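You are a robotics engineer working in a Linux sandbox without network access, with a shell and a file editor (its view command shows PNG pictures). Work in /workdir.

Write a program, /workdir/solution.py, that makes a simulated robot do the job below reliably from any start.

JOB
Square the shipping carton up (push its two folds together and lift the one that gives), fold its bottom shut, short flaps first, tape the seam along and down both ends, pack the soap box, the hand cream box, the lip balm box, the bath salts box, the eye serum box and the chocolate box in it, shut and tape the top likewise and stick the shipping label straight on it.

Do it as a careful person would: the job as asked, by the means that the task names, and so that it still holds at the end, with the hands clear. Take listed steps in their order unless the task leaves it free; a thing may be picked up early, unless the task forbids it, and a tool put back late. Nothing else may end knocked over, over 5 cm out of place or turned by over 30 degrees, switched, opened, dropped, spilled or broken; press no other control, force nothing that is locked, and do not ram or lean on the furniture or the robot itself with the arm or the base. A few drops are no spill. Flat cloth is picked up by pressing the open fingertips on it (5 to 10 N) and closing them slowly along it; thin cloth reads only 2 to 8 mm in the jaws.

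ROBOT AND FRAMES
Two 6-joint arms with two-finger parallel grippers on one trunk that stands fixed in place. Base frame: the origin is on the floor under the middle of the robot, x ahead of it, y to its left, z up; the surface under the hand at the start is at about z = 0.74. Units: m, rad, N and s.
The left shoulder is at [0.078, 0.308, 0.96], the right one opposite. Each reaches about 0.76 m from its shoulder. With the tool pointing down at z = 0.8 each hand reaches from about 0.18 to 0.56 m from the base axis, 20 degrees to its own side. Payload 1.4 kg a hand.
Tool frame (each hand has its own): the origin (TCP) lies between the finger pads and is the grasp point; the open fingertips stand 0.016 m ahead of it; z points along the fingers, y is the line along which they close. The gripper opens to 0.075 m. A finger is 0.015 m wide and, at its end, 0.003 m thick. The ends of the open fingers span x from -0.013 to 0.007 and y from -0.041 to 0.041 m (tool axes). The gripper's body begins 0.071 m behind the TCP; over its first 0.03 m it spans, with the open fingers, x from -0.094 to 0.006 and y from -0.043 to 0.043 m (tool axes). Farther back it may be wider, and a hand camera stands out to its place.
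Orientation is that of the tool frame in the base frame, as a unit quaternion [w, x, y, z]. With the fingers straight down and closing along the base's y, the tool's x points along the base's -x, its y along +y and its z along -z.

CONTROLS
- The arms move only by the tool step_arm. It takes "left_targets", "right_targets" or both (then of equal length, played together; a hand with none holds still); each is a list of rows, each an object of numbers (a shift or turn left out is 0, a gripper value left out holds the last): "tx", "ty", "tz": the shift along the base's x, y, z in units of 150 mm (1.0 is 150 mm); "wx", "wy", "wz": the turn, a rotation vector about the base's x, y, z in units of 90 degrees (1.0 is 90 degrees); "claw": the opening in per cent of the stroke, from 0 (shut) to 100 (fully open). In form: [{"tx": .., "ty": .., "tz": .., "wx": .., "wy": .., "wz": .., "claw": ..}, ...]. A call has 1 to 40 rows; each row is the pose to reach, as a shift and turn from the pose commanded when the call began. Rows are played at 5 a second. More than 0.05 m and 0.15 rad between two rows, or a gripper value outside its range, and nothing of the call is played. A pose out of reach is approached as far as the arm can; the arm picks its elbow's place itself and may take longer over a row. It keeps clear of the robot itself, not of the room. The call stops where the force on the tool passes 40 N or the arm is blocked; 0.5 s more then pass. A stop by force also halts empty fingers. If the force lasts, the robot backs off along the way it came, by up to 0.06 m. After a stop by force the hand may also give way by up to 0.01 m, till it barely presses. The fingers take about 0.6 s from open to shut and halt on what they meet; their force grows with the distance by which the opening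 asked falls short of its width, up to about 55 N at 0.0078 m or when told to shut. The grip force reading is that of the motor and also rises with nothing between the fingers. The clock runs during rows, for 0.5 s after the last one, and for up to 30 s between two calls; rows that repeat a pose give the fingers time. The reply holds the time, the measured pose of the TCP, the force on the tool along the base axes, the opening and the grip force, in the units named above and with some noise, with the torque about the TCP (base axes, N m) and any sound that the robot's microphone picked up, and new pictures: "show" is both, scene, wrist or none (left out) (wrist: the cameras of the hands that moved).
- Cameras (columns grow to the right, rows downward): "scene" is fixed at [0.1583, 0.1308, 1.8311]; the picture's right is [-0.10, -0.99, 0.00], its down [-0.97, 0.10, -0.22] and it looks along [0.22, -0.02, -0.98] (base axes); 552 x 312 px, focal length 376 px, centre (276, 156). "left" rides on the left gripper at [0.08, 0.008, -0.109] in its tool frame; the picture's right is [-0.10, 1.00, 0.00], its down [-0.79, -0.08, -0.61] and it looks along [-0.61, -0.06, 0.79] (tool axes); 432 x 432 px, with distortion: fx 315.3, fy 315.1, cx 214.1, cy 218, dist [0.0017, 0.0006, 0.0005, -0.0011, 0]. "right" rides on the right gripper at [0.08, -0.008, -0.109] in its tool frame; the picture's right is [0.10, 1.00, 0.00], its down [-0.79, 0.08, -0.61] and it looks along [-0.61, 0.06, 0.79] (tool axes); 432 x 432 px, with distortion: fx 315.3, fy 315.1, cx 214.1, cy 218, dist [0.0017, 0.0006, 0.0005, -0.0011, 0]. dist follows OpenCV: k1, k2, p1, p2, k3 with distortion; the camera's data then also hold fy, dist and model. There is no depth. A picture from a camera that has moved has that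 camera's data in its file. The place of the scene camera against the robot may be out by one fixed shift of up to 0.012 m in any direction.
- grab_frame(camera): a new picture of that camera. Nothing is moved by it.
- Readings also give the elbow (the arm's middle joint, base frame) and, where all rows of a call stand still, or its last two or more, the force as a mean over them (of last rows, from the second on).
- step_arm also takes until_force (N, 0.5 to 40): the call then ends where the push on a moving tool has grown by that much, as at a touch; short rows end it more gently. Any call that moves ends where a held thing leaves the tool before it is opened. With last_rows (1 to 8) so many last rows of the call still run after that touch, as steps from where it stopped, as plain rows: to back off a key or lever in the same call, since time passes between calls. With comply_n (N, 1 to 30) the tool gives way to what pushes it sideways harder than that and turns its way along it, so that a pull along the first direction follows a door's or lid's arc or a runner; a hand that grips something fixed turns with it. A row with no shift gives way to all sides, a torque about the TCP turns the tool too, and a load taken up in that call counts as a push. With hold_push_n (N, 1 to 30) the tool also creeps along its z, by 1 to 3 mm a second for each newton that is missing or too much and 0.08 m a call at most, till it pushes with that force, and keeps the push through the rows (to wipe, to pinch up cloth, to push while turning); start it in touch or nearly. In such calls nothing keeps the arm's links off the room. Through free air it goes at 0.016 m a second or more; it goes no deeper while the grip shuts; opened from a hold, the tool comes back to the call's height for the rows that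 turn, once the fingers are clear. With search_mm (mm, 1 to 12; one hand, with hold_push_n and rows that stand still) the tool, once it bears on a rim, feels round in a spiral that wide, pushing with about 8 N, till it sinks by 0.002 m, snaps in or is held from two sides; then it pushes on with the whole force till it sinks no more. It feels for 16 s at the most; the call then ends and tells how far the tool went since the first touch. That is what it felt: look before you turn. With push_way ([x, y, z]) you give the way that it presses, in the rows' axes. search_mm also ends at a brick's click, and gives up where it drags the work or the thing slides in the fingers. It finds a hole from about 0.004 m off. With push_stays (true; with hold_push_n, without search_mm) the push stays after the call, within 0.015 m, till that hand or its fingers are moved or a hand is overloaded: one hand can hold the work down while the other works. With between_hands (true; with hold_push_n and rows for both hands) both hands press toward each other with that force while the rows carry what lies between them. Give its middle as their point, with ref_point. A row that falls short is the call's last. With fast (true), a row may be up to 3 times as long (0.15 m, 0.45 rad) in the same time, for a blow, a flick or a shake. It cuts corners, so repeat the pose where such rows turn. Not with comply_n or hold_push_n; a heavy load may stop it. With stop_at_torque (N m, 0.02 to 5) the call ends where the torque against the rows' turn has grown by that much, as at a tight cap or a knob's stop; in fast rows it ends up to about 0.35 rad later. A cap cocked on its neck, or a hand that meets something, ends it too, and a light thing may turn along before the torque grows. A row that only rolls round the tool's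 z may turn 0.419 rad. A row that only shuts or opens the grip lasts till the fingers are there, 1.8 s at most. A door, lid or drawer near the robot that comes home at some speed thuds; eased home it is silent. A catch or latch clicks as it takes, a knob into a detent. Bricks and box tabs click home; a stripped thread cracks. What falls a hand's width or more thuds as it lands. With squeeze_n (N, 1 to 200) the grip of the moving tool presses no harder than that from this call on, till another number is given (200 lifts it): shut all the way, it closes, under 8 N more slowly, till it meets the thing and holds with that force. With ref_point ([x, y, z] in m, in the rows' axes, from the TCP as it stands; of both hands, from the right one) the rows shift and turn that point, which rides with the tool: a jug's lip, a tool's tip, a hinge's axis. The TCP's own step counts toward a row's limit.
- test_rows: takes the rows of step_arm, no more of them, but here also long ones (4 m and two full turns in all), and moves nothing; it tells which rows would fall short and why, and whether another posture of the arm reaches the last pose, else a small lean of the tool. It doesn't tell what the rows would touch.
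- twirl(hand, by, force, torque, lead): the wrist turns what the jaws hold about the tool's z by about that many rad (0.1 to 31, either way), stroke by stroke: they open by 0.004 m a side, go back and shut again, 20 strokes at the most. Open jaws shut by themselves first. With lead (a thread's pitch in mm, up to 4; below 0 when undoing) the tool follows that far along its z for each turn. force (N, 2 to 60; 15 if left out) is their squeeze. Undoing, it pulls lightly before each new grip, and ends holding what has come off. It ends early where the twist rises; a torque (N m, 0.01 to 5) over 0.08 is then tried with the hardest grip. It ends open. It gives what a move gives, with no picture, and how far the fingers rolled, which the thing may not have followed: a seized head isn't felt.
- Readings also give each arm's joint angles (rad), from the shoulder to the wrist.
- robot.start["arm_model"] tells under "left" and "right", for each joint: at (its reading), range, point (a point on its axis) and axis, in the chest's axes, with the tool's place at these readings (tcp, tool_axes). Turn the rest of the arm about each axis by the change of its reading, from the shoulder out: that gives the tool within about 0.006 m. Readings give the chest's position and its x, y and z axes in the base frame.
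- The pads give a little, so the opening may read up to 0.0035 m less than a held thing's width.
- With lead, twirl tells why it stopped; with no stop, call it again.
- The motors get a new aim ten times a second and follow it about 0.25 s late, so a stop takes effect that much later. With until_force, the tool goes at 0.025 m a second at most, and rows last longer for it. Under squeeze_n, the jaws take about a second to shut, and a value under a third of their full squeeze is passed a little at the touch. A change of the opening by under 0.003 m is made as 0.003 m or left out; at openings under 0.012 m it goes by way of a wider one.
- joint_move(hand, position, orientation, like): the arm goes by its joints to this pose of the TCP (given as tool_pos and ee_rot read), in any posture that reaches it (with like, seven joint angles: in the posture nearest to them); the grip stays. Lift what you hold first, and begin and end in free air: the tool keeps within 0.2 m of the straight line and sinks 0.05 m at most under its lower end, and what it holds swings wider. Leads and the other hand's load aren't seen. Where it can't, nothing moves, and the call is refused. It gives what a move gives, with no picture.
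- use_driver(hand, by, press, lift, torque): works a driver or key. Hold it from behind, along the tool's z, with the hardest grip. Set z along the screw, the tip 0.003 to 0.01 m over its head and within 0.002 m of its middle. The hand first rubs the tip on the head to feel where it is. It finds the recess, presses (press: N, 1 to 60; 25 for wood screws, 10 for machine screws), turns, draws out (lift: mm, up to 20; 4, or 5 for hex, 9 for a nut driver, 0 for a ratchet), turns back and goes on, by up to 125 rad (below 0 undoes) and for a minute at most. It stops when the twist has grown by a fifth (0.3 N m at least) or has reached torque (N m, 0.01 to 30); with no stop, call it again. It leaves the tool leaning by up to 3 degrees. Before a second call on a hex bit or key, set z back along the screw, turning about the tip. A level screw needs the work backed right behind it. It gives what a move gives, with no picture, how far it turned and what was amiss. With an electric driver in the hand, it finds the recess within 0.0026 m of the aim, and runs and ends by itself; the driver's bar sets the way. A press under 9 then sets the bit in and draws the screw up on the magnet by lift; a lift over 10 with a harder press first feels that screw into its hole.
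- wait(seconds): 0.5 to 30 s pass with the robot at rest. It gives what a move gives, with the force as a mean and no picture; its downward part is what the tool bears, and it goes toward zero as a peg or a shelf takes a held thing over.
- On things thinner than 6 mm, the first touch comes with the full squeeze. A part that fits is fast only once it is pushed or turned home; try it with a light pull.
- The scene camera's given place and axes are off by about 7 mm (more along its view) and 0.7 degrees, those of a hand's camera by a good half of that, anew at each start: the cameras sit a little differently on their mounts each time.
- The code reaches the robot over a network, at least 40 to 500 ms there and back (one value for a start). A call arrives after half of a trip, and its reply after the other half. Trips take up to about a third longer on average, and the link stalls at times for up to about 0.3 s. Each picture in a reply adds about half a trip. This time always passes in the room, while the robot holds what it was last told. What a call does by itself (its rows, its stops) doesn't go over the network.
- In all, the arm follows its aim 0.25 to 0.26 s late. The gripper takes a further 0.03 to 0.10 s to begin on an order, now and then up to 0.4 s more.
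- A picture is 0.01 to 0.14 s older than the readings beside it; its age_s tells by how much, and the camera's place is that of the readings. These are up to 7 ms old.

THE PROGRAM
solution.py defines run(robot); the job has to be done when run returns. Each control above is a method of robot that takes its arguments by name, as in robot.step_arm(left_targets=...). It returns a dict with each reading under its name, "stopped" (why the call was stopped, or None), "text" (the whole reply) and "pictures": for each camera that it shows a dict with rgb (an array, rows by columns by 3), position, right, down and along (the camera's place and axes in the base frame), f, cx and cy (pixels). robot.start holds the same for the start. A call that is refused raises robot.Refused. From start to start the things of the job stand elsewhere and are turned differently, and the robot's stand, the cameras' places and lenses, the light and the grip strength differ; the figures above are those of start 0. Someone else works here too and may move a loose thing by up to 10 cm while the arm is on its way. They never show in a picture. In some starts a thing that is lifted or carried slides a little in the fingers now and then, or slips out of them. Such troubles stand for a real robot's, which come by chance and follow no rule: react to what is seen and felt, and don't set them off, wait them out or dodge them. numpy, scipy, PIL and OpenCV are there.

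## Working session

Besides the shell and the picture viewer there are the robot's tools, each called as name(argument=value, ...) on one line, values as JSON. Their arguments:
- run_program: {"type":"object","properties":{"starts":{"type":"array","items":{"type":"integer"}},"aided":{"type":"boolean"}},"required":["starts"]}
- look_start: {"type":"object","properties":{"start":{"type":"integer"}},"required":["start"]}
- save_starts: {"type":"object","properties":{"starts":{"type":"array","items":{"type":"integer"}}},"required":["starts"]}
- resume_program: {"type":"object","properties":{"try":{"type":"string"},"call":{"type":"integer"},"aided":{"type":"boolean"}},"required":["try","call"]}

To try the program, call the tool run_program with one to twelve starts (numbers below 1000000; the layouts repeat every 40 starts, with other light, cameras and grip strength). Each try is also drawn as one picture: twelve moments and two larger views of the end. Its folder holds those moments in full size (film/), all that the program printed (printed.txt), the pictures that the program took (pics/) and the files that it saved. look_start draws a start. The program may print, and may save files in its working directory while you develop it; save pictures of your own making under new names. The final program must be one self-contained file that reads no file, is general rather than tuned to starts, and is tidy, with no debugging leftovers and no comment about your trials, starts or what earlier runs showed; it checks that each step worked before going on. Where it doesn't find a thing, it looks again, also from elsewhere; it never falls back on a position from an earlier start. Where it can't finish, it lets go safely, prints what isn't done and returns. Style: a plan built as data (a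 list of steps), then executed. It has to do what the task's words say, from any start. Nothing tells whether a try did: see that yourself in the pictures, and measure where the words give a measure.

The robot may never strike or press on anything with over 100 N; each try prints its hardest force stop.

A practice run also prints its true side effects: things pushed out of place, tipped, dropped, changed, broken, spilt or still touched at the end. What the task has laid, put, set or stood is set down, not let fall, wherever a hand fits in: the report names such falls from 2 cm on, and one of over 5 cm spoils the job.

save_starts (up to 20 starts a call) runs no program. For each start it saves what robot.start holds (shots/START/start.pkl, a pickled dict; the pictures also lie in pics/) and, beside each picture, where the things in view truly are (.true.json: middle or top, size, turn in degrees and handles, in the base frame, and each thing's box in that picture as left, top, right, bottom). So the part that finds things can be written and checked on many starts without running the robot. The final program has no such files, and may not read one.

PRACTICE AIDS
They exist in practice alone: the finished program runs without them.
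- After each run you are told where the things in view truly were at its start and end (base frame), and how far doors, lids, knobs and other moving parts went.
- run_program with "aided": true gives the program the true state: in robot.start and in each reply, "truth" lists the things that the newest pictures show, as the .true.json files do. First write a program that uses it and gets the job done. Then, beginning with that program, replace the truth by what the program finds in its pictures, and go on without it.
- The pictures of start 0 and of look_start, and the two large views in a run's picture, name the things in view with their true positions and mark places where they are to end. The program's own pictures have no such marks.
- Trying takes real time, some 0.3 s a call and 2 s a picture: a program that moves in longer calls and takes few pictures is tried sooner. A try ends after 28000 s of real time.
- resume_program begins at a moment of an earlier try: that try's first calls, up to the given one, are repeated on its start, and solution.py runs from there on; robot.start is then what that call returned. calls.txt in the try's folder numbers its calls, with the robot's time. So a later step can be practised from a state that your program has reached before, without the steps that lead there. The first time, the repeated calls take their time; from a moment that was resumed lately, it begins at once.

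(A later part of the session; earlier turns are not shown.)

```bash
cd /workdir; cat src/e_job.py src/f_fold.py
```

```text
# ---------------------------------------------------------------- looking over the bench

# Camera places and wrist rolls that together tell an arm's errors apart; y is for the left arm.
CALIBRATION_VIEWS = [((0.30, 0.28, 1.08), 35), ((0.46, 0.35, 1.10), 100), ((0.45, 0.35, 1.03), -100),
                     ((0.24, 0.43, 1.08), -100), ((0.20, 0.21, 1.21), -100)]
BOX_REGION, GUN_REGION = (0.15, 0.78, 0.05, 0.66), (0.15, 0.7, -0.6, 0.0)


class Job:
    """The robot, and what is known of the things."""

    def __init__(self, robot):
        self.rig = Rig(robot)
        self.flat = self.carton = self.label = self.gun = self.gun_home = self.spot = self.grasp = None
        self.hinge = HINGE_BOTTOM_UP
        self.boxes = {}


def look(rig, **gazes):
    """A picture from each hand, given its camera's place, what to look at, and the wrist's roll."""
    rig.swing(**{hand: rig.arms[hand].gaze(*gaze) for hand, gaze in gazes.items()})
    return [rig.view(hand) for hand in gazes]


def mirrored(hand, point):
    return V(point[0], SIDE[hand] * point[1], point[2])


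def found(fit, count, share=0.6):
    return fit.count >= count and fit.share >= share


def look_for_flat(job):
    rig = job.rig
    rig.swing(**{hand: rig.home(hand) for hand in HANDS})
    views = [rig.view(hand) for hand in HANDS]
    for y in (0.1, -0.15, None):
        fit = find_flat(views)
        if found(fit, 30, 0.12):
            job.flat = Place(fit.x[0], fit.x[1], wrap(fit.x[2], 180))
            return views
        if y is not None:
            views = look(rig, **{hand: (mirrored(hand, (0.28, 0.25, 1.15)), V(0.42, y, TABLE)) for hand in HANDS})
    raise Trouble("the flat carton is not to be seen")


def calibrate(job):
    views = look_for_flat(job)
    for stations in zip(CALIBRATION_VIEWS, CALIBRATION_VIEWS[::-1]):
        views += look(job.rig, **{hand: (mirrored(hand, eye), job.flat(z=TABLE), roll)
                                  for hand, (eye, roll) in zip(HANDS, stations)})
    fit = fit_arms(views, job.flat)
    if not found(fit, 500, 0.85):
        raise Trouble("the views of the flat carton do not agree")
    job.flat = Place(*fit.x[:3])


def take_stock(job):
    """Find the boxes, the tape gun and the label, and choose where to work."""
    middle, left, right = job.flat(0.02, 0, TABLE), [], []
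    for back, aside, ahead in ((0.2, 0, -0.07), (0.17, -0.1, 0.08), (0.25, 0.08, 0), (0.1, 0, 0.12), (0.2, -0.05, -0.15)):
        targets = {"left": middle + V(ahead, 0.33, 0), "right": middle + V(ahead / 2 - 0.02, -0.37, 0.03)}
        views = look(job.rig, **{hand: (target + V(ahead / -2 - back, SIDE[hand] * aside, 0.36), target)
                                 for hand, target in targets.items()})
        left.append(views[0])
        right.append(views[1])
        if len(left) < 2:
            continue
        boxes = {box.name: find_box(left, box, BOX_REGION) for box in BOXES}
        gun, label = find_gun(right, GUN_REGION), find_label(right, GUN_REGION)
        if all(found(fit, 30) for fit in (*boxes.values(), gun, label)):
            break
    else:
        raise Trouble("not all the things are to be seen")
    job.boxes = {name: Place(*fit.x) for name, fit in boxes.items()}
    job.gun = job.gun_home = Place(*gun.x)
    job.label = Place(*label.x)
    nearest = min(corner[1] for box in BOXES for corner in job.boxes[box.name].carry(box_solid(box)) if corner[0] < 0.53)
    job.spot = Place(0.415, min(0.095, nearest - 0.175), 15)


def look_at_carton(job, flaps=None, hands=HANDS):
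    """Find the carton anew.  Each flap may lean as flaps tells, or still about as it did."""
    old, views = job.carton, []
    leans = [[new, mix(was, new, 0.25)][:1 + (abs(new - was) > 20)] for was, new in zip(old.flaps, flaps or old.flaps)]
    guesses = [old._replace(flaps=guess) for guess in itertools.product(*leans)]
    for back, aside, height, roll in ((0.17, 0.21, 0.33, -60), (0.1, 0.26, 0.27, -35), (0.23, 0.1, 0.36, -80)):
        target = old.place(z=job.hinge - 0.04)
        views += look(job.rig, **{hand: (target + mirrored(hand, (-back, aside, height)), target, roll) for hand in hands})
        if len(views) < 2:
            continue
        for far in (False, True):
            fits = [find_carton(views, job.hinge, guess, far) for guess in guesses]
            fit = max(fits, key=lambda fit: fit.share + 0.08 * (fit is fits[0]))
            if found(fit, 120, 0.62):
                job.carton = Carton(Place(*fit.x[:2], wrap(fit.x[2], 180)), fit.x[3], tuple(fit.x[4:]), old.lying)
                return views
    raise Trouble("the carton does not stand as it should")


# ---------------------------------------------------------------- making up the carton

FOLD = 0.185


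def slant(hand, yaw, pitch, lean, roll=0):
    """Fingers pointing down, but ahead by pitch and towards the other hand by lean."""
    return Rz(yaw) @ Ry(-pitch) @ Rx(-SIDE[hand] * lean) @ Rz(SIDE[hand] * roll) @ DOWN


def both(pose, **extra):
    """A stage in which each hand has the aim pose(hand, side)."""
    return {hand: pose(hand, SIDE[hand]) for hand in HANDS} | extra


def shut(stage):
    return {hand: stage[hand]._replace(claw=0) for hand in HANDS if hand in stage}


def make_room(job, grip):
    """Nudge aside what lies so near a fold that a slanted finger would land on it."""
    flat, stages = job.flat, [{}, {"step": 0.008}, {"step": 0.006}, {}, {"step": 0.03}]
    things = {"left": [job.boxes[box.name].carry(box_solid(box)) for box in BOXES],
              "right": [job.gun.carry(GUN_ROLL), job.gun.carry(GUN_HANDLE)]}
    for hand, room in (("left", 0.054), ("right", 0.04)):
        side, R = SIDE[hand], slant(hand, flat.yaw, 18, -12)
        lane = [flat(grip + x, side * (FOLD + y)) for x in (-0.018, 0, 0.015, 0.03) for y in np.arange(0, room, 0.004)]
        if min(gap(lane, thing) for thing in things[hand]) < 0:
            for stage, (y, z) in zip(stages, ((-0.008, 0.78), (-0.008, 0.757), (room, 0.755), (0.01, 0.757), (0.01, 0.83))):
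                stage[hand] = aim(flat(grip, side * (FOLD + y), z), R)
    if stages[0]:
        job.rig.swing(**{hand: target.shifted(0.07 * UP) for hand, target in shut(stages[0]).items()})
        job.rig.move(*stages, step=0.02)


def folding_spot(job):
    return job.spot._replace(y=max(job.spot.y, job.gun.y + 0.215))


def square_up(job):
    """Push the folds together, lift the one that gives, open the sleeve past square and lay it on its long wall."""
    if job.carton:
        look_for_flat(job)
    rig, flat, goal = job.rig, job.flat, Place(0.425, folding_spot(job).y, 0)
    grip = np.clip(0.31 - min(flat(0, FOLD)[0], flat(0, -FOLD)[0]), -0.015, 0.025)
    job.carton = Carton(goal, 0, (0, 0, 0, 0), True)
    make_room(job, grip)
    start = {"left": slant("left", flat.yaw, 15, 35), "right": slant("right", flat.yaw, 20, 6)}

    def beside(z, **extra):
        return both(lambda hand, side: aim(flat(grip, side * (FOLD + 0.013), z), start[hand]), **extra)

    rig.swing(**shut(beside(0.85)))
    rig.move(beside(0.76, step=0.025), beside(0.73, step=0.005))
    floor = {hand: rig.point(hand)[2] for hand in HANDS}
    if max(floor.values()) > TABLE + 0.01:
        raise Trouble("a finger did not get down to the table")

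    def push(force, lift, down, out=0, **extra):
        left = flat(grip, FOLD + 0.002 + out, floor["left"] + lift)
        right = flat(grip, -FOLD - 0.002 - out, floor["right"] + 0.001)
        way = unit(right - left)
        return {"left": aim(left, start["left"], force * way - down * UP),
                "right": aim(right, start["right"], -force * way - UP), **extra}

    def opened(front, end, force, step=0.015, out=0, up=0):
        """The front wall and the right end wall rise by these angles from the corner that stays on the table."""
        share = ramp(max(front + end, 2 * end), 35, 150)
        corner = Place(*flat(grip, -0.035)[:2], flat.yaw).towards(Place(*goal(grip, -0.112)[:2], 0), share)
        left = corner(0, 0.2215 * cosd(front) + out, floor["left"] + 0.2215 * sind(front) + up)
        right = corner(0, -0.151 * cosd(end) - out, floor["right"] + 0.149 * sind(end) + up / 3)
        way = force * unit(right - left)
        return {"left": aim(left, slant("left", corner.yaw, 15 - 5 * share, 35 + 10 * share), way),
                "right": aim(right, slant("right", corner.yaw, 20 - 10 * share, 6 + 39 * share), -way), "step": step}

    rig.move(push(0, 0.003, 0, 0.011), push(3, 0.002, 0), push(3, 0, 5, hold=2))
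    rig.move(push(21, 0, 3, hold=2), push(21, 0.022, 0, step=0.006, hold=2), opened(11, 4, 21, 0.008),
             opened(11, 12, 15, 0.008), opened(10, 25, 11, 0.008), opened(15, 42, 7))
    rig.move(opened(27, 58, 5), opened(38, 78, 5), opened(42, 93, 6), opened(42, 93, 8))
    rig.wait(10)
    rig.move(opened(42, 93, 5), opened(30, 90, 3), opened(18, 87, 1), opened(7, 86, 0, out=0.006),
             opened(7, 86, 0, out=0.03), opened(7, 86, 0, 0.03, out=0.05, up=0.22))


def is_square(job):
    look_at_carton(job)
    return abs(job.carton.skew) < 20


def flap_pinch(job, place, hand, side, roll, lean, rise=90, bend=None):
    """A pinch on the far or the near long flap, with the carton's open end risen so far from the level."""
    half, skew = (HINGE_BOTTOM_UP + 0.075 - TABLE) / 2, job.carton.skew
    body = place.axes @ Ry(rise - 90)
    flap = Ry(-side * job.carton.flaps[side < 0:][2] if bend is None else bend)
    middle = place(z=TABLE + half * sind(rise) + (HALF_WIDTH + CARD_THICKNESS) * cosd(rise))
    hinge = side * (HALF_WIDTH + 0.002) * Rz(skew)[:, 0] + (job.hinge - TABLE - half) * UP
    return aim(middle + body @ (hinge + flap @ V(0, 0, 0.056)), body @ flap @ slant(hand, 0, 0, lean, roll), ref=ZERO)


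def backed(target, by, claw=None):
    return target.shifted(-by * target.R[:, 2])._replace(claw=claw)


def carry_by_flap(job, ways, path):
    """Take the pinch that suits the arms best, and follow path(way) with it."""
    rig = job.rig
    way = max(ways, key=lambda way: min(rig.arms[way[0]].margin(backed(target, 0.02)) for target in path(way)))
    hand, (first, *further) = way[0], path(way)
    rig.swing(**{other: rig.home(other) for other in HANDS} | {hand: backed(first, 0.065, STROKE)})
    rig.go(hand, first, step=0.02)
    rig.move({hand: further[0]._replace(claw=0), "hold": 4})
    if rig.opening(hand) < 0.0008:
        raise Trouble("the flap is not between the fingers")
    rig.go(hand, *further[1:], step=0.015)
    rig.grip(hand, 0.04)
    rig.go(hand, backed(further[-1], 0.07), step=0.02)


def stand_up(job):
    """Pinch the upper bottom flap of the lying sleeve, and tip the sleeve up by it."""
    place, goal = job.carton.place, folding_spot(job)

    def path(way):
        bent = flap_pinch(job, place, *way, 0, 30)
        return [bent.shifted(-0.016 * UP), bent] + [
            flap_pinch(job, place.towards(goal, ramp(rise, 25, 90)), *way, rise, 5).shifted(lift * UP)
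            for rise, lift in ((25, 0.02), (40, 0.035), (60, 0.035), (75, 0.03), (90, 0.025), (90, 0.01), (90, 0.001))]

    if job.carton.lying:
        carry_by_flap(job, itertools.product(HANDS, [1], [-90], (25, 35)), path)
        job.carton = job.carton._replace(place=goal, lying=False)
    else:
        haul(job, goal)


def is_at(job, goal):
    return job.carton.place.distance(goal) < 0.015 and abs(job.carton.place.yaw - goal.yaw) < 5


def haul(job, goal):
    """Slide the standing carton to the goal by one of its upright long flaps."""
    def path(way):
        return [flap_pinch(job, place.towards(goal, share), *way).shifted(lift * UP)
                for share, lift in ((0, 0), (0, 0), (0.1, 0.003), (0.5, 0.003), (0.9, 0.003), (1, 0))]

    place = job.carton.place
    if not is_at(job, goal):
        carry_by_flap(job, itertools.product(HANDS, (1, -1), (-90, 90), (5, 25)), path)
        job.carton = job.carton._replace(place=goal)


def ready_to_fold(job):
    look_at_carton(job)
    return not job.carton.lying and is_at(job, folding_spot(job))


def fold_short_flaps(job):
    """Fold both short flaps in well past level and hold them there, so that they stay about level."""
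    rig, place = job.rig, job.carton.place

    def pressed(angle, force, out=0, up=0, **extra):
        def pose(hand, side):
            rise, face = V(0, -side * sind(angle), cosd(angle)), V(0, side * cosd(angle), sind(angle))
            point = place(*(V(0, side * HALF_LENGTH, job.hinge + up) + 0.052 * rise + (0.008 + out) * face))
            R = slant(hand, place.yaw, 25 - 0.08 * angle, np.interp(angle, (0, 90, 135), (45, 35, 27)))
            return aim(point, R, -force * place.axes @ face)
        return both(pose, **extra)

    rig.swing(**shut(pressed(0, 0, 0.07, 0.03)))
    rig.move(pressed(0, 0, 0.02, step=0.03), pressed(0, 0), *(pressed(angle, 6) for angle in (0, 30, 60, 90, 115, 135)))
    rig.wait(12)
    rig.move(*(pressed(angle, 0) for angle in (110, 80, 50, 20)), pressed(0, 0, 0.05, 0.05), step=0.02)


def short_flaps_down(job):
    look_at_carton(job, (85, 85) + job.carton.flaps[2:])
    return min(job.carton.flaps[:2]) > 60


def fold_long_flaps(job):
    """Crease the near flap and then the far one; each time the other hand keeps the carton from sliding."""
    rig, place, hinge = job.rig, job.carton.place, job.hinge

    def flap(hand, angle, across=0, down=0, out=0, up=0, aside=0):
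        def by_angle(*values):
            return np.interp(angle, (0, 55, 90), values)

        side = SIDE[hand]
        rise, face = V(-side * sind(angle), 0, cosd(angle)), V(side * cosd(angle), 0, sind(angle))
        point = V(side * HALF_WIDTH, side * aside, hinge + up) + by_angle(0.058, 0.054, 0.048) * rise + (0.01 + out) * face
        if hand == "left":
            R = slant(hand, place.yaw, by_angle(18, 10, 10) + 60 * aside, by_angle(52, 48, 40), -25)
        else:
            R = slant(hand, place.yaw, by_angle(50, 45, 35), by_angle(35, 30, 20))
        return aim(place(*point), R, place.axes @ V(-side * across, 0, -down))

    def flaps(far, near, across=0, down_far=0, down_near=0, **where):
        return {"left": flap("left", far, across, down_far, **where), "right": flap("right", near, across, down_near, **where)}

    def wall(across=0, out=0, up=0):
        return aim(place(-HALF_WIDTH - 0.008 - out, 0, hinge + up - 0.02), slant("right", place.yaw, 45, 35, 35),
                   place.axes @ V(across, 0, 0))

    def hooked(angle, force=0, out=0):
        """The flat of the left fingers lies across the far flap's edge, so that it cannot slip over it."""
        share, rise, face = ramp(angle, 40, 62), Ry(-angle) @ UP, Ry(-max(angle, 48)) @ V(1, 0, 0)
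        point = place(*(V(HALF_WIDTH, -0.01, hinge) + mix(0.075, 0.057, share) * rise + (0.005 + out) * face))
        R = slant("left", place.yaw, np.interp(angle, (30, 90), (35, 12)), 45, -90)
        return {"left": aim(point, R, -force * place.axes @ face, mix(V(-0.005, -0.01, -0.024), TIP, share)),
                "right": wall(force * face[0])}

    def is_shut(hand):
        x, _, z = place.axes.T @ (rig.point(hand) - place(z=hinge))
        return SIDE[hand] * x > -0.003 and z < 0.014

    rig.swing(**shut(flaps(0, 0, out=0.02, up=0.05, aside=0.17)))
    rig.move(flaps(0, 0, out=0.025, up=0.012, aside=0.12) | {"step": 0.03}, flaps(0, 0, out=0.025, up=0.012) | {"step": 0.025},
             flaps(0, 0), flaps(5, 5, 5), flaps(22, 25, 7.5, 2, 3), flaps(22, 55, 5, 2, 7), flaps(18, 88, 1, 1, 8),
             flaps(15, 88, 0, 0, 10))
    rig.wait(5)
    near_shut = is_shut("right")
    rig.move(flaps(12, 88), flaps(12, 60), flaps(0, 45, out=0.015), hooked(0, 0, 0.02) | {"right": wall(0, 0.02, 0.05)},
             {"right": wall(0, 0.015)}, hooked(0), step=0.015)
    rig.move(*(hooked(angle, force) for angle, force in ((10, 7), (28, 8), (42, 8), (62, 10), (75, 11), (88, 12))))
    rig.wait(5)
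    far_shut = is_shut("left")
    rig.move(hooked(88), hooked(65) | {"right": wall(0, 0.015)}, hooked(45, 0, 0.015) | {"right": wall(0, 0.02, 0.03)},
             {"left": hooked(45, 0, 0.03)["left"].shifted(V(0, 0.12, 0.04)), "right": wall(0, 0.03, 0.1), "step": 0.03})
    look_at_carton(job, (85, 85, 50, 50))
    if not (near_shut and far_shut):
        raise Trouble("a long flap did not go down")
```

```bash
cd /workdir; cat src/g_tape.py src/h_turn.py src/y_plan.py src/z_dev.py
```

```text
# ---------------------------------------------------------------- the tape gun

class Grasp(namedtuple("Grasp", "axes at")):
    """The tool's axes and TCP in the gun's own axes."""

    def aim(self, point, axes, ref=ZERO, force=ZERO, weight=GUN_WEIGHT):
        """The gun has these axes, and its point ref stands at this point and pushes with this force."""
        target = aim(point, axes @ self.axes, force, self.axes.T @ (ref - self.at))
        return target._replace(wrench=target.wrench + weight * np.r_[UP, np.cross(axes @ (GUN_MIDDLE - self.at), UP)])

    def lying(self, place, up=0, weight=0):
        return self.aim(place(*self.at[:2], GUN_LEVEL + up), place.axes, self.at, weight=weight)


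# The gun can be picked up where it lies only in the first grasp, and can tape only in the second.
FORWARD = Grasp(Ry(-10) @ DOWN, V(-0.072, -0.018, 0))
REVERSED = Grasp(Ry(-10) @ Rz(180) @ DOWN, V(-0.06, -0.018, 0))


def gun_axes(yaw, pitch):
    """The gun stands on edge and points along the seam, up by pitch."""
    return Rz(yaw) @ Rx(pitch) @ np.array([(0, 1, 0), (0, 0, -1), (-1, 0, 0)]).T


def gun_ready(job):
    return REVERSED.aim(V(0.46, job.carton.place.y - 0.27, job.hinge + 0.04), gun_axes(10, -85), ROLLER)


def holds_gun(rig):
    return 0.016 < rig.opening("right") < 0.028


def parking_place(job):
    """Where the gun can lie so that both grasps reach it, clear of the label and the carton."""
    arm, walls = job.rig.arms["right"], block((-0.08, -0.115, 0), (0.08, 0.115, 0))
    rim = np.vstack([GUN_ROLL[:8], GUN_NOSE[::2], GUN_HANDLE[::2], [(-0.06, -0.06, 0), (-0.06, 0.024, 0)]])
    hand = np.vstack([rim, disc(-0.132, -0.018, 0.075, 0)])

    def merit(place):
        points = place.carry(rim)
        merits = [(points[:, 0].min() - 0.26) / 0.05, (0.6 - points[:, 0].max()) / 0.04,
                  arm.margin(REVERSED.lying(place)) / 0.2, arm.margin(FORWARD.lying(place)) / 0.3]
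        if min(merits) > 0:
            merits += [gap(points, job.label.carry(FEEDER)) / 0.025, gap(place.carry(hand), job.spot.carry(walls)) / 0.04,
                       gap(place.carry(hand), job.carton.place.carry(walls)) / 0.025]
        return min(min(merits), 1) - place.distance(job.gun)

    best = Place(0.43, job.gun.y - 0.02, -50)
    for steps, counts in (((0.02, 0.02, 10), (5, 8, 4)), ((0.007, 0.007, 4), (2, 2, 2))):
        best = max((Place(*(best + V(*steps) * k)) for k in itertools.product(*(range(-n, n + 1) for n in counts))), key=merit)
    return best


def look_at_gun(job):
    views, old = [], job.gun
    for back, aside, height in ((0.15, 0, 0.3), (0.2, -0.08, 0.36), (0.1, 0.05, 0.4)):
        target = old(-0.035, 0, GUN_LEVEL)
        views += look(job.rig, right=(target + V(-back, aside, height), target))
        fit = find_gun(views, (old.x - 0.25, old.x + 0.25, old.y - 0.25, min(old.y + 0.25, 0.1)))
        if found(fit, 50):
            job.gun = Place(*fit.x)
            return
    raise Trouble("the tape gun is not to be seen")


def pick_gun(job, grasp):
    rig = job.rig
    look_at_gun(job)
    target = grasp.lying(job.gun)
    rig.swing(right=backed(target, 0.13, 0.06))
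    rig.move({"right": backed(target, 0.04), "step": 0.025}, {"right": target})
    rig.settle(right=target)
    rig.grip("right", 0)
    if not holds_gun(rig):
        rig.grip("right", 0.06)
        raise Trouble("the gun's handle is not between the fingers")
    job.grasp = grasp
    rig.go("right", *(grasp.lying(job.gun, up, GUN_WEIGHT) for up in (0.005, 0.04)))


def lay_gun(job, place):
    rig, grasp = job.rig, job.grasp
    rig.move({"right": grasp.lying(place, 0.03, GUN_WEIGHT), "step": 0.025},
             {"right": grasp.lying(place, 0.002, GUN_WEIGHT)}, {"right": grasp.lying(place)}, step=0.006)
    rig.grip("right", 0.06)
    job.gun, job.grasp = place, None
    rig.go("right", backed(grasp.lying(place), 0.13), step=0.025)


def move_gun(job, place):
    """Carry the lying gun over to this place."""
    pick_gun(job, FORWARD)
    job.rig.go("right", *(FORWARD.lying(at, 0.1, GUN_WEIGHT) for at in (job.gun, place)), step=0.02)
    lay_gun(job, place)


def turn_gun(job):
    job.rig.swing(left=job.rig.home("left"))
    move_gun(job, parking_place(job))


def take_gun(job):
    pick_gun(job, REVERSED)
    job.rig.go("right", REVERSED.lying(job.gun, 0.26, GUN_WEIGHT), step=0.025)
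    job.rig.swing(right=gun_ready(job))


def park_gun(job):
    job.rig.swing(right=gun_ready(job), left=job.rig.home("left"))
    job.rig.swing(right=REVERSED.lying(job.gun, 0.26, GUN_WEIGHT))
    lay_gun(job, job.gun)


def tape_end(job):
    """Lay a strip up the right end and along the seam, while the left fingers hold flaps and carton down."""
    rig, place, top = job.rig, job.carton.place, job.hinge + CARD_THICKNESS
    wall = -HALF_LENGTH - CARD_THICKNESS - ROLLER_RADIUS

    def roller(y, z, pitch, along=0, down=0, **extra):
        force = place.axes @ V(0, along, -down)
        return {"right": REVERSED.aim(place(0, y, top + z), gun_axes(place.yaw, pitch), ROLLER, force), **extra}

    def fingers(y, z, force=0, **extra):
        R = slant("left", place.yaw, 0, 35, -90)
        return {"left": aim(place(0, y, top + z), R, place.axes @ V(0, -force / 6, -force), claw=0.048), **extra}

    def heard(sound, *stages):
        rig.heard = ""
        rig.move(*stages)
        return sound in rig.heard

    rig.swing(**fingers(0.08, 0.075), **roller(wall - 0.05, 0.0, -55))
    rig.move(fingers(0.05, 0.05), fingers(0.05, 0.002, 12), fingers(0.05, 0.002, 24, step=0.02),
             roller(wall - 0.025, -0.058, -40, step=0.02))
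    for force in (7, 8.5, 10):
        if heard("rip", roller(wall - 0.003, -0.056, -40), roller(wall, -0.055, -40, force),
                 roller(wall, -0.008, -40, force, step=0.008)):
            break
        rig.move(roller(wall - 0.015, -0.008, -40), roller(wall - 0.015, -0.058, -40))
    else:
        raise Trouble("no tape came off the roll")
    rig.move(roller(wall, 0, -44, 1), roller(wall, 0.022, -75), roller(-0.122, 0.029, -104), roller(-0.107, 0.024, -104),
             roller(-0.102, 0.012, -104), roller(-0.097, 0.012, -104, 1, 8), roller(-0.045, 0.012, -102, 2, 8))
    rig.move(fingers(0.06, 0.002), fingers(0.12, 0.01, step=0.03), fingers(0.29, 0.06, step=0.03))
    rig.move(roller(0.085, 0.012, -102, 2, 8), roller(0.1, 0.015, -95), roller(0.137, 0.014, -80), step=0.015)
    cut = any(heard("snap", roller(0.139, z, pitch)) for z, pitch in ((-0.008, -75), (-0.018, -70), (-0.028, -65)))
    rig.move(roller(0.148, 0.06, -85), roller(-0.1, 0.08, -90), step=0.03)
    rig.swing(right=gun_ready(job))
    if not cut:
        raise Trouble("the tape was not cut")


def squeeze_and_slide(job, legs):
    """Slide the carton between the left fingertip and the gun's butt.

    Each leg gives the carton's middle and the line of the squeeze before and after, and half the width on that line.
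    """
    def pose(place, half, force=0, up=0, **extra):
        way, middle = place.axes[:, 1], place(z=job.hinge - 0.025 + up)
        R = slant("left", place.yaw * (0.6 if place.yaw > 0 else 0.3), 18, 48)
        axes = Ry(-10 - 0.2 * place.yaw) @ Rz(0.25 * place.yaw - 90) @ Ry(-20)
        butt = middle - (half + 0.006 * abs(sind(place.yaw))) * way
        return {"left": aim(middle + (half + 0.003) * way, R, -force * way, claw=0),
                "right": REVERSED.aim(butt, axes, BUTT, force * way), **extra}

    job.rig.swing(**pose(legs[0][0], 0.17, up=0.07))
    for first, last, half in legs:
        job.rig.move(pose(first, half + 0.035, up=0.07), pose(first, half + 0.03, step=0.02),
                     pose(first, half, step=0.012), pose(first, half, 6),
                     *(pose(first.towards(last, k / 6), half, 6, step=0.018) for k in range(1, 7)),
                     pose(last, half), pose(last, half + 0.025), pose(last, half + 0.035, up=0.07), step=0.035)
    job.rig.swing(right=gun_ready(job))


def shove_to_spot(job):
    x, y, yaw = np.subtract(job.carton.place, job.spot)
    if not (-0.015 < x < 0.03 and abs(y) < 0.03 and -7 < yaw < 11):
        squeeze_and_slide(job, [(job.carton.place, job.spot, HALF_LENGTH + CARD_THICKNESS)])
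        job.carton = job.carton._replace(place=job.spot)
        look_at_carton(job, hands=["left"])


def turn_carton(job):
    """Half a turn in three squeezes."""
    spot, length, width = job.spot, HALF_LENGTH + CARD_THICKNESS, HALF_WIDTH + CARD_THICKNESS
    first, last = spot._replace(yaw=-45), spot._replace(yaw=45)
    squeeze_and_slide(job, [(job.carton.place, last, length), (first, last, width), (first, spot, length)])
    job.carton = job.carton._replace(place=spot, flaps=(90,) * 4)
    look_at_carton(job, hands=["left"])


# ---------------------------------------------------------------- turning the carton over

def turn_over(job):
    """Two quarter turns about the length: the open left fingers turn one end, the right fingertip is the pivot."""
    look_at_carton(job)
    rig, half = job.rig, HALF_LENGTH + CARD_THICKNESS

    def pose(place, z, turn, force=0, out=0, **extra):
        way = place.axes[:, 1]
        R = place.axes @ Ry(turn - 232) @ Rx(-128) @ Rz(90) @ DOWN
        return {"left": aim(place(0, half + out, z), R, -force * way, V(0.007, 0, 0.016), 0.05),
                "right": aim(place(0, -half - 0.002 - out, z), slant("right", place.yaw, 20, 45), force * way, claw=0), **extra}

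    first, middle, last = job.carton.place, job.spot._replace(yaw=6), job.spot._replace(yaw=10)
    rig.swing(**pose(first, 0.92, 0, out=0.06))
    for start, end, heights in ((first, middle, (0.845, 0.895, 0.8185)), (middle, last, (0.8185, 0.872, 0.811))):
        low, high, down = heights
        rig.move(pose(start, low, 0, out=0.02, step=0.03), pose(start, low, 0), pose(start, low, 0, 8, hold=2),
                 pose(start, low + 0.02, 0, 8),
                 *(pose(start.towards(end, share), z, 90 * share, 8, step=0.02) for share, z in
                   ((0.15, high - 0.01), (0.35, high), (0.55, high), (0.8, high - 0.02), (1, down + 0.015))),
                 pose(end, down - 0.004, 90, 8, step=0.005), pose(end, down - 0.002, 90), pose(end, down, 90, out=0.02))
    rig.move(pose(last, 0.93, 62, out=0.07), step=0.03)
    job.hinge, job.carton = HINGE_TOP_UP, Carton(last, 0, (0, 0, 0, 0))
    look_at_carton(job)


def spread_short_flaps(job):
    """Bend the short top flaps outwards, so that a hand fits into the carton."""
    rig, place = job.rig, job.carton.place

    def pressed(angle, force, out=0, up=0, **extra):
        def pose(hand, side):
            rise, face = V(0, side * sind(angle), cosd(angle)), V(0, -side * cosd(angle), sind(angle))
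            point = place(*(V(0, side * HALF_LENGTH, job.hinge + up) + 0.052 * rise + (0.004 + out) * face))
            return aim(point, slant(hand, place.yaw, 15, np.interp(angle, (60, 115), (14, 22))), -force * place.axes @ face)
        return both(pose, **extra)

    rig.swing(**shut(pressed(0, 0, 0.025, 0.06)))
    rig.move(pressed(0, 0, 0.02, step=0.02), pressed(0, 0),
             *(pressed(angle, force) for angle, force in ((10, 4), (30, 5), (60, 6), (90, 6), (115, 6))))
    rig.wait(8)
    rig.move(pressed(115, 0), pressed(90, 0), pressed(60, 0), pressed(40, 0, 0.005), pressed(30, 0, 0.01, 0.04), step=0.015)


def short_flaps_spread(job):
    look_at_carton(job, (-66, -66, 0, 0))
    return max(job.carton.flaps[:2]) < -45


# ---------------------------------------------------------------- the plan

Step = namedtuple("Step", "name action check arguments", defaults=(None, ()))
TRIES = 3
PLAN = [
    Step("calibrate the arms", calibrate),
    Step("find the things", take_stock),
    Step("square the carton up", square_up, is_square),
    Step("stand it bottom up", stand_up, ready_to_fold),
    Step("fold the short bottom flaps", fold_short_flaps, short_flaps_down),
    Step("fold the long bottom flaps", fold_long_flaps),
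    Step("turn the tape gun round", turn_gun),
    Step("take the tape gun", take_gun),
    Step("set the carton right", shove_to_spot),
    Step("tape the bottom from one end", tape_end),
    Step("turn the carton round", turn_carton),
    Step("set the carton right", shove_to_spot),
    Step("tape the bottom from the other end", tape_end),
    Step("lay the tape gun down", park_gun),
    Step("turn the carton over", turn_over),
    Step("spread the short top flaps", spread_short_flaps, short_flaps_spread),
]


def back_off(job):
    """Lift the hands straight up, out of whatever they were doing."""
    rig = job.rig
    lifts = {}
    for hand in HANDS:
        p, R = rig.pose(hand)
        lifts[hand] = aim(V(p[0], p[1] + 0.03 * SIDE[hand], max(p[2], job.hinge + 0.11)), R, ref=ZERO)
    rig.move(lifts, step=0.02, may_stop=True)


def attempt(job, step):
    """Do a step until its check holds.  Returns what went wrong last, or None."""
    reason = None
    for _ in range(TRIES):
        try:
            if reason:
                back_off(job)
            step.action(job, *step.arguments)
            if step.check is None or step.check(job, *step.arguments):
                return None
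            reason = "its check failed"
        except (Trouble, job.rig.robot.Refused) as trouble:
            reason = str(trouble)
        print(f"{step.name}: {reason}")
    return reason


def run(robot):
    job = Job(robot)
    for number, step in enumerate(PLAN):
        if attempt(job, step):
            back_off(job)
            print("Not done: " + "; ".join(later.name for later in PLAN[number:]))
            return
    print("Done.")


# ================================================================ dev harness
import pickle as _pk, io as _io, zlib as _zl, base64 as _b64, traceback as _tb
np.set_printoptions(suppress=True, linewidth=200)
def T(*a):
    with open("trace.txt", "a") as f: print(*a, file=f)
class _P(_pk.Pickler):
    def persistent_id(s, o):
        if isinstance(o, type) and globals().get(o.__name__) is o: return o.__name__
        if isinstance(o, Spy): return "SPY"
class _U(_pk.Unpickler):
    def persistent_load(s, n): return globals()[n]
def truth_line(tr, only=None):
    out = []; fl = []
    for t in tr or []:
        n = t["name"]
        if n.startswith("shipping carton") and "now" in t: w = n.split()[2:4]; fl.append(w[0][0].upper() + w[1][0] + f"{t['now']:g}")
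        elif n == "shipping carton": out.append(f"C{t['centre']} y{t['yaw']:g} t{t['tilt']}")
        elif n == "shipping carton inside": out.append(f"in{t['top']}")
        elif only and any(k in n for k in only) and "centre" in t: out.append(f"{n.split()[-1 if 'box' not in n else 0]}{t['centre']} y{t.get('yaw')} t{t.get('tilt')}")
    return " ".join(out + sorted(fl))
class Spy:
    def __init__(s, robot): s.r = robot; s.start = robot.start; s.Refused = robot.Refused; s.n = 0; s.t = robot.start.get("t", 0); s.truth = None
    def __getattr__(s, name):
        def call(**k):
            try: rep = getattr(s.r, name)(**k)
            except s.Refused as e: T("REFUSED", str(e)[:200]); raise
            s.n += 1; s.t = rep.get("t", s.t); s.truth = rep.get("truth")
            extra = [l[:140] for l in rep["text"].split("\n") if not l.startswith(("t:", "left_", "right_", "left joints", "right joints", "chest", "truth", "stops so far", "picture"))]
            if name == "grab_frame": T(f"[{s.n}] {k['camera']} t={s.t:.0f}", truth_line(s.truth, DEV.get("show")))
            elif extra: T(f"[{s.n}] NOTE", extra)
            with open("log.pkl", "ab") as f: _pk.dump(dict(n=s.n, call=name, **{a: v for a, v in rep.items() if a != "pictures"}), f)
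            return rep
        return call
_play, _move, _locate, _fit_arms = Rig.play, Rig.move, locate, fit_arms
def play(s, paths, **o):
    r = _play(s, paths, **o); line = f"[{s.robot.n}] t={s.robot.t:.0f}"
    for h, path in paths.items():
        a = path[-1]; p, R = s.pose(h); give = max(np.degrees(np.linalg.norm(rotation_vector(s.arms[h].pose(s.arms[h].solve(t)[0])[1] @ t.R.T))) for t in path)
        line += f" | {h[0]} {(p + R @ a.ref).round(3)} e{((p + R @ a.ref - a.point) * 1000).round(0)} r{np.degrees(np.linalg.norm(rotation_vector(R @ a.R.T))):.0f} F{V(*s.reading[h + '_contact_force']).round(0)} op{s.opening(h) * 1000:.0f}" + (f" GIVE{give:.0f}" if give > 2 else "")
    T(line.replace(". ", " ").replace(".]", "]"), r or "")
    return r
def move(s, *stages, **o):
    if not DEV.get("watching") or not DEV.get("since", 0) <= s.robot.n < DEV.get("until", 9999): return _move(s, *stages, **o)
    k = DEV.get("split", 99)
    for i in range(0, len(stages), k):
        r = _move(s, *stages[i:i + k], **o); s.robot.grab_frame(camera="scene")
        if r: return r
def locate(*a, **k):
    f = _locate(*a, **k); T("    fit", None if f.x is None else f.x.round(3), f"share {f.share:.2f} n {f.count}"); return f
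def fit_arms(*a):
    f = _fit_arms(*a); T("    arms", f.x[:3].round(3), f"share {f.share:.2f} n {f.count}", np.degrees(f.x[3:9]).round(1), np.degrees(f.x[21:27]).round(1)); return f
Rig.play, Rig.move = play, move
_print = print
def print(*a, file=None):
    if file: return _print(*a, file=file)
    _print(*a); T("PRINT", *a)
def run(robot):
    global SPY
    SPY = Spy(robot); first = 0; key = next(iter(DEV["states"]), None)
    if key in DEV.get("states", {}):
        loaded = [_U(_io.BytesIO(_zl.decompress(_b64.b64decode(b)))).load() for b in DEV["states"].values()]
        first, SPY.n, job = min(loaded, key=lambda e: sum(np.abs(np.subtract(e[2].rig.reading[k], robot.start[k])).sum() for k in ("left_joint angles", "right_joint angles") if k in robot.start))
        for k, v in Job(SPY).__dict__.items(): job.__dict__.setdefault(k, v)
    else: job = Job(SPY)
    if "before" in DEV: DEV["before"](job)
    for k in range(first, min(DEV.get("stop", 99), len(PLAN))):
        T(f"==== {k} {PLAN[k].name}"); DEV["watching"] = k in DEV.get("watch", ())
        try: bad = attempt(job, PLAN[k])
        except Exception: T(_tb.format_exc()); print(_tb.format_exc()[-150:]); return
        if bad: print("FAILED", k, PLAN[k].name); break
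        job.rig.reading.pop("pictures", None); b = _io.BytesIO(); _P(b).dump((k + 1, SPY.n, job))
        with open(f"state_{k + 1}.txt", "w") as f: f.write(f"{SPY.n} {round(SPY.t, 2)} " + _b64.b64encode(_zl.compress(b.getvalue())).decode())
    else: print("ok", SPY.n, round(SPY.t))
    if "after" in DEV: DEV["after"](job)
```

```bash
cd /workdir; cat dev/build.py dev/tr.sh dev/rv.py dev/load.py dev/fake.py dev/geo.py dev/mont.py; ls; ls -d runs/* 2>/dev/null | tail -5
```

```text
"""build.py [final] [stop=N] [watch=a,b] [split=k] [show=box,gun] [tries=n] [from=RUN_START:STEP ...] [extra=file]"""
import sys,glob,py_compile
src=''.join(open(f).read() for f in sorted(glob.glob('/workdir/src/[a-y]_*.py')))
if 'final' not in sys.argv:
    D={'states':{}}; extra=''
    for a in sys.argv[1:]:
        k,v=a.split('=')
        if k=='from':
            run,step=v.split(':'); r,_,st=run.partition('_'); d=glob.glob(f'/workdir/runs/{int(r):03d}_start{st or "*"}')[0]; n,t,b=open(f'{d}/state_{step}.txt').read().split(); D['states'][float(t)]=b; print('resume',d.split('/')[-1],'call',n)
        elif k=='watch': D[k]=[int(x) for x in v.split(',')]
        elif k=='show': D[k]=v.split(',')
        elif k=='extra': extra+=open(v).read()
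        elif k=='tries': extra+=f'\nTRIES = {v}\n'
        else: D[k]=int(v)
    src+=f'\nDEV = {D!r}\n'+open('/workdir/src/z_dev.py').read()+extra
open('/workdir/solution.py','w').write(src); py_compile.compile('/workdir/solution.py',doraise=True); print(len(src.split('\n')),'lines')
#!/bin/bash
# tr.sh RUN FROMSTEP [maxlines]: short traces
for d in /workdir/runs/$(printf %03d $1)_start*; do echo "--- ${d##*/}"; sed -n "/==== $2 /,\$p" $d/trace.txt | grep -v "^\[[0-9]*\] right t=" | sed 's/ op0//g; s/ op75//g' | cut -c1-${W:-170} | head -${3:-60}; done
"""views of a run, rebuilt offline with the calibrated arms of its state file"""
exec(open('/workdir/dev/load.py').read())
import pickle as _pk, io as _io, zlib as _zl, base64 as _b64
class _U(_pk.Unpickler):
    def persistent_load(s,n): return None if n=='SPY' else globals()[n]
def rundir(r):
    a,_,st=str(r).partition('_'); return glob.glob(f'/workdir/runs/{int(a):03d}_start{st or "*"}')[0]
def state(r,k=None):
    d=rundir(r); fs=sorted(glob.glob(d+'/state_*.txt'),key=lambda f:int(f.split('_')[-1][:-4])); f=fs[-1] if k is None else f'{d}/state_{k}.txt'
    return _U(_io.BytesIO(_zl.decompress(_b64.b64decode(open(f).read().split()[2])))).load()[2]
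def log(r):
    out=[]; f=open(rundir(r)+'/log.pkl','rb')
    while True:
        try: out.append(_pk.load(f))
        except EOFError: return out
def views(r,job=None):
    """dict n -> (view, rgb, truth)"""
    d=rundir(r); job=job or state(r); L=log(r); files=sorted(glob.glob(d+'/pics/*.png')); files=[f for f in files if not os.path.basename(f).startswith('000')]
    grabs=[]; rd={}
    for e in L:
        rd.update(e)
        if e['call']=='grab_frame': grabs.append(dict(rd))
    files=files[-len(grabs):]; out={}
    for f,e in zip(files,grabs):
        h=f[:-4].split('_')[-1]
        if h=='scene': continue
        pic=json.load(open(f[:-4]+'.json')); pic['rgb']=cv2.imread(f)[...,::-1].copy()
        w,x,y,z=e[h+'_ee_rot']; v=View(pic,job.rig.arms[h],np.delete(e[h+'_joint angles'],2),(V(*e[h+'_tool_pos']),Rotation.from_quat([x,y,z,w]).as_matrix())); v.rgb=pic['rgb']; v.truth=e.get('truth'); v.file=f; out[e['n']]=v
    return out
import sys,pickle,glob,time,json,os
sys.path.insert(0,'/workdir/dev')
for _f in sorted(glob.glob('/workdir/src/[a-y]_*.py')): exec(compile(open(_f).read(),_f,'exec'))
np.set_printoptions(suppress=True,linewidth=200)
def overlay(view,rgb,solids,col=(255,0,255)):
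    im=rgb.copy()
    for sh in solids:
        px=view.project(sh); S=outline(px,im.shape[:2],4)
        for u in between(px,S): cv2.circle(im,(int(round(u[0])),int(round(u[1]))),0,col,-1)
    return im
def sheet(ims,cols,path='/tmp/m.png',sc=1):
    ims=[cv2.resize(i,None,fx=sc,fy=sc,interpolation=cv2.INTER_AREA if sc<1 else cv2.INTER_CUBIC) for i in ims]; ims+=[ims[0]*0]*(-len(ims)%cols)
    cv2.imwrite(path,np.vstack([np.hstack(ims[i:i+cols]) for i in range(0,len(ims),cols)])[...,::-1])
def layouts():
    L=pickle.load(open('/workdir/dev/lay.pkl','rb'))
    return {n:{k:(Place(*v) if k!='boxes' else {a:Place(*b) for a,b in v.items()}) for k,v in d.items()} for n,d in L.items()}
"""ideal robot for dry runs: reports lean given away and clearances"""
exec(open('/workdir/dev/load.py').read()); import geo
from scipy.spatial import cKDTree
class Fake:
    class Refused(Exception): pass
    def __init__(s):
        s.start={'t':0,'text':''}; s.t=0
        for h in HANDS: s.set(s.start,h,HOME); s.start[h+'_opening']=0.075
    def set(s,d,h,q):
        p,R=Arm(h).pose(q); x,y,z,w=Rotation.from_matrix(R).as_quat(); d.update({h+'_tool_pos':p,h+'_ee_rot':[w,x,y,z],h+'_joint angles':np.insert(q,2,0),h+'_contact_force':[0,0,0]})
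    def wait(s,seconds): s.t+=seconds; return {'text':''}
LOG=[]
def cloud(rig,h,q,op):
    p,R,_,pts=rig.arms[h].chain(q); P,tip=geo.hand_points(h,op); g=getattr(getattr(rig,'job',None),'grasp',None)
    if g is not None and h=='right':
        G=np.vstack([GUN_ROLL,GUN_NOSE,GUN_HANDLE])-GUN_LEVEL*UP; P=np.vstack([P,(G-g.at)@g.axes]); tip=np.r_[tip,np.ones(len(G),bool)]
    return P@R.T+p,tip
def fplay(s,paths,**o):
    W={}; rec={}
    for h in HANDS:
        op=s.opening(h); W[h]=[]
        if h not in paths: W[h]=[cloud(s,h,s.q(h),op)[0]]*len(next(iter(paths.values()))); continue
        give=miss=jump=0; ql=s.q(h)
        for t in paths[h]:
            q=s.arms[h].solve(t)[0]; p,R=s.arms[h].pose(q); op=op if t.claw is None else max(t.claw,getattr(s,'held',{}).get(h,0)); jump=max(jump,np.abs(q-ql).max()); ql=q
            give=max(give,np.degrees(np.linalg.norm(rotation_vector(R@t.R.T)))); miss=max(miss,np.linalg.norm(p+R@t.ref-t.point)); P,tip=cloud(s,h,q,op); W[h].append(P)
        s.robot.set(s.reading,h,q); s.reading[h+'_opening']=op; s.aims[h]=t._replace(claw=None)
        ob=[(V(0,0,0.24),np.eye(3),V(2,2,0.5)),(V(0,0,0.5),np.eye(3),V(0.18,0.45,0.39))]+getattr(s,'obst',[])
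        D=np.array([np.min([geo.box_dist(w,*b) for b in ob],0) for w in W[h]]); rec[h]=(give,miss*1000,D[:,tip].min()*1000,D[:,~tip].min()*1000,jump)
    hh=min(cKDTree(a).query(c)[0].min() for a,c in list(zip(W['left'],W['right']))[::2]); s.robot.t+=0.2*len(W['left'])+0.7
    s.heard='rip snap'; LOG.append((rec,hh*1000,len(W['left'])))
Rig.play=fplay
def report(full=False):
    if full:
        for rec,hh,n in LOG: print(f'  {n:3d} rows',' '.join(f"{h[0]}: give {r[0]:2.0f} miss {r[1]:2.0f} tip {r[2]:3.0f} body {r[3]:3.0f} dq {r[4]:.2f} |" for h,r in rec.items()),f'hands {hh:.0f}')
    s=' '.join(f"{h[0]} give {max([r[h][0] for r,_,_ in LOG if h in r]+[0]):2.0f} miss {max([r[h][1] for r,_,_ in LOG if h in r]+[0]):2.0f} body {min([r[h][3] for r,_,_ in LOG if h in r]+[999]):3.0f} |" for h in HANDS)+f" hands {min(x[1] for x in LOG):.0f}"; LOG.clear(); return s
def fake_job(n):
    d=layouts()[n]; job=Job(Fake()); job.rig.job=job; job.flat,job.gun,job.gun_home,job.label,job.boxes=d['flat'],d['gun'],d['gun'],d['label'],d['boxes']
    nearest=min(c[1] for b in BOXES for c in job.boxes[b.name].carry(box_solid(b)) if c[0]<0.53); job.spot=Place(0.415,min(0.095,nearest-0.175),15); return job
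def solid_ob(place,z0,z1,hx,hy): return (place(z=(z0+z1)/2),place.axes,V(hx,hy,(z1-z0)/2))
def all_obst(job,carton=True):
    ob=[solid_ob(Place(*job.label(0.012)[:2],job.label.yaw),0.74,0.815,0.07,0.05)]+[solid_ob(job.boxes[b.name],0.74,0.74+b.height,b.length/2,b.width/2) for b in BOXES if b.name in job.boxes]
    if job.grasp is None: ob+=[solid_ob(Place(*job.gun(0.035,0.011)[:2],0),0.74,0.792,0.05,0.05),solid_ob(Place(*job.gun(0,-0.018)[:2],job.gun.yaw),0.74,0.783,0.153,0.012)]
    job.rig.obst=ob+([solid_ob(job.carton.place,0.74,job.hinge,0.078,0.113)] if carton else [])
import numpy as np
def hand_points(h, op):
    P = []; tip = []
    for z in np.linspace(0.016, -0.071, 12):
        d = 0.016 - z; t = 0.003 + d * 0.23
        for x in np.linspace(0.007, -0.008 - d, 2 + int(d / 0.015)):
            for y in (op / 2, min(op / 2 + t, max(0.043, op / 2 + 0.005))):
                for s in (1, -1): P.append((x, s * y, z)); tip.append(d < 0.02)
    for z in np.linspace(-0.071, -0.10, 3):
        for x in np.linspace(-0.094, 0.006, 6):
            for y in np.linspace(-0.043, 0.043, 5): P.append((x, y, z)); tip.append(False)
    for z in np.linspace(-0.10, -0.2, 6):
        for a in np.linspace(0, 6.28, 10): P.append((-0.044 + 0.036 * np.cos(a), 0.036 * np.sin(a), z)); tip.append(False)
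    for x in np.linspace(0.0, 0.10, 7):
        for y in (-0.02, 0.02):
            for z in (-0.105, -0.135): P.append((x, y, z)); tip.append(False)
    return np.array(P), np.array(tip)
def box_dist(P, c, R, half):
    d = np.abs((P - c) @ R) - half
    return np.linalg.norm(np.maximum(d, 0), axis=1) + np.minimum(d.max(1), 0)
import sys,cv2,glob,numpy as np
out=sys.argv[1]; cols=int(sys.argv[2]); sc=float(sys.argv[3]); fs=sys.argv[4:]
ims=[]
for f in fs:
    im=cv2.imread(f); im=cv2.resize(im,None,fx=sc,fy=sc,interpolation=cv2.INTER_CUBIC if sc>1 else cv2.INTER_AREA)
    cv2.putText(im,f.split('/')[-1][:-4],(3,14),0,0.45,(0,255,255),1); ims.append(im)
h=max(i.shape[0] for i in ims); w=max(i.shape[1] for i in ims)
rows=(len(ims)+cols-1)//cols
M=np.zeros((rows*h,cols*w,3),np.uint8)
for k,i in enumerate(ims): M[k//cols*h:k//cols*h+i.shape[0],k%cols*w:k%cols*w+i.shape[1]]=i
cv2.imwrite(out,M)
__pycache__
dev
pics
runs
shots
solution.py
src
start0
runs/073_start8
runs/074_start8
runs/075_start8
runs/076_start13
runs/076_start34
```

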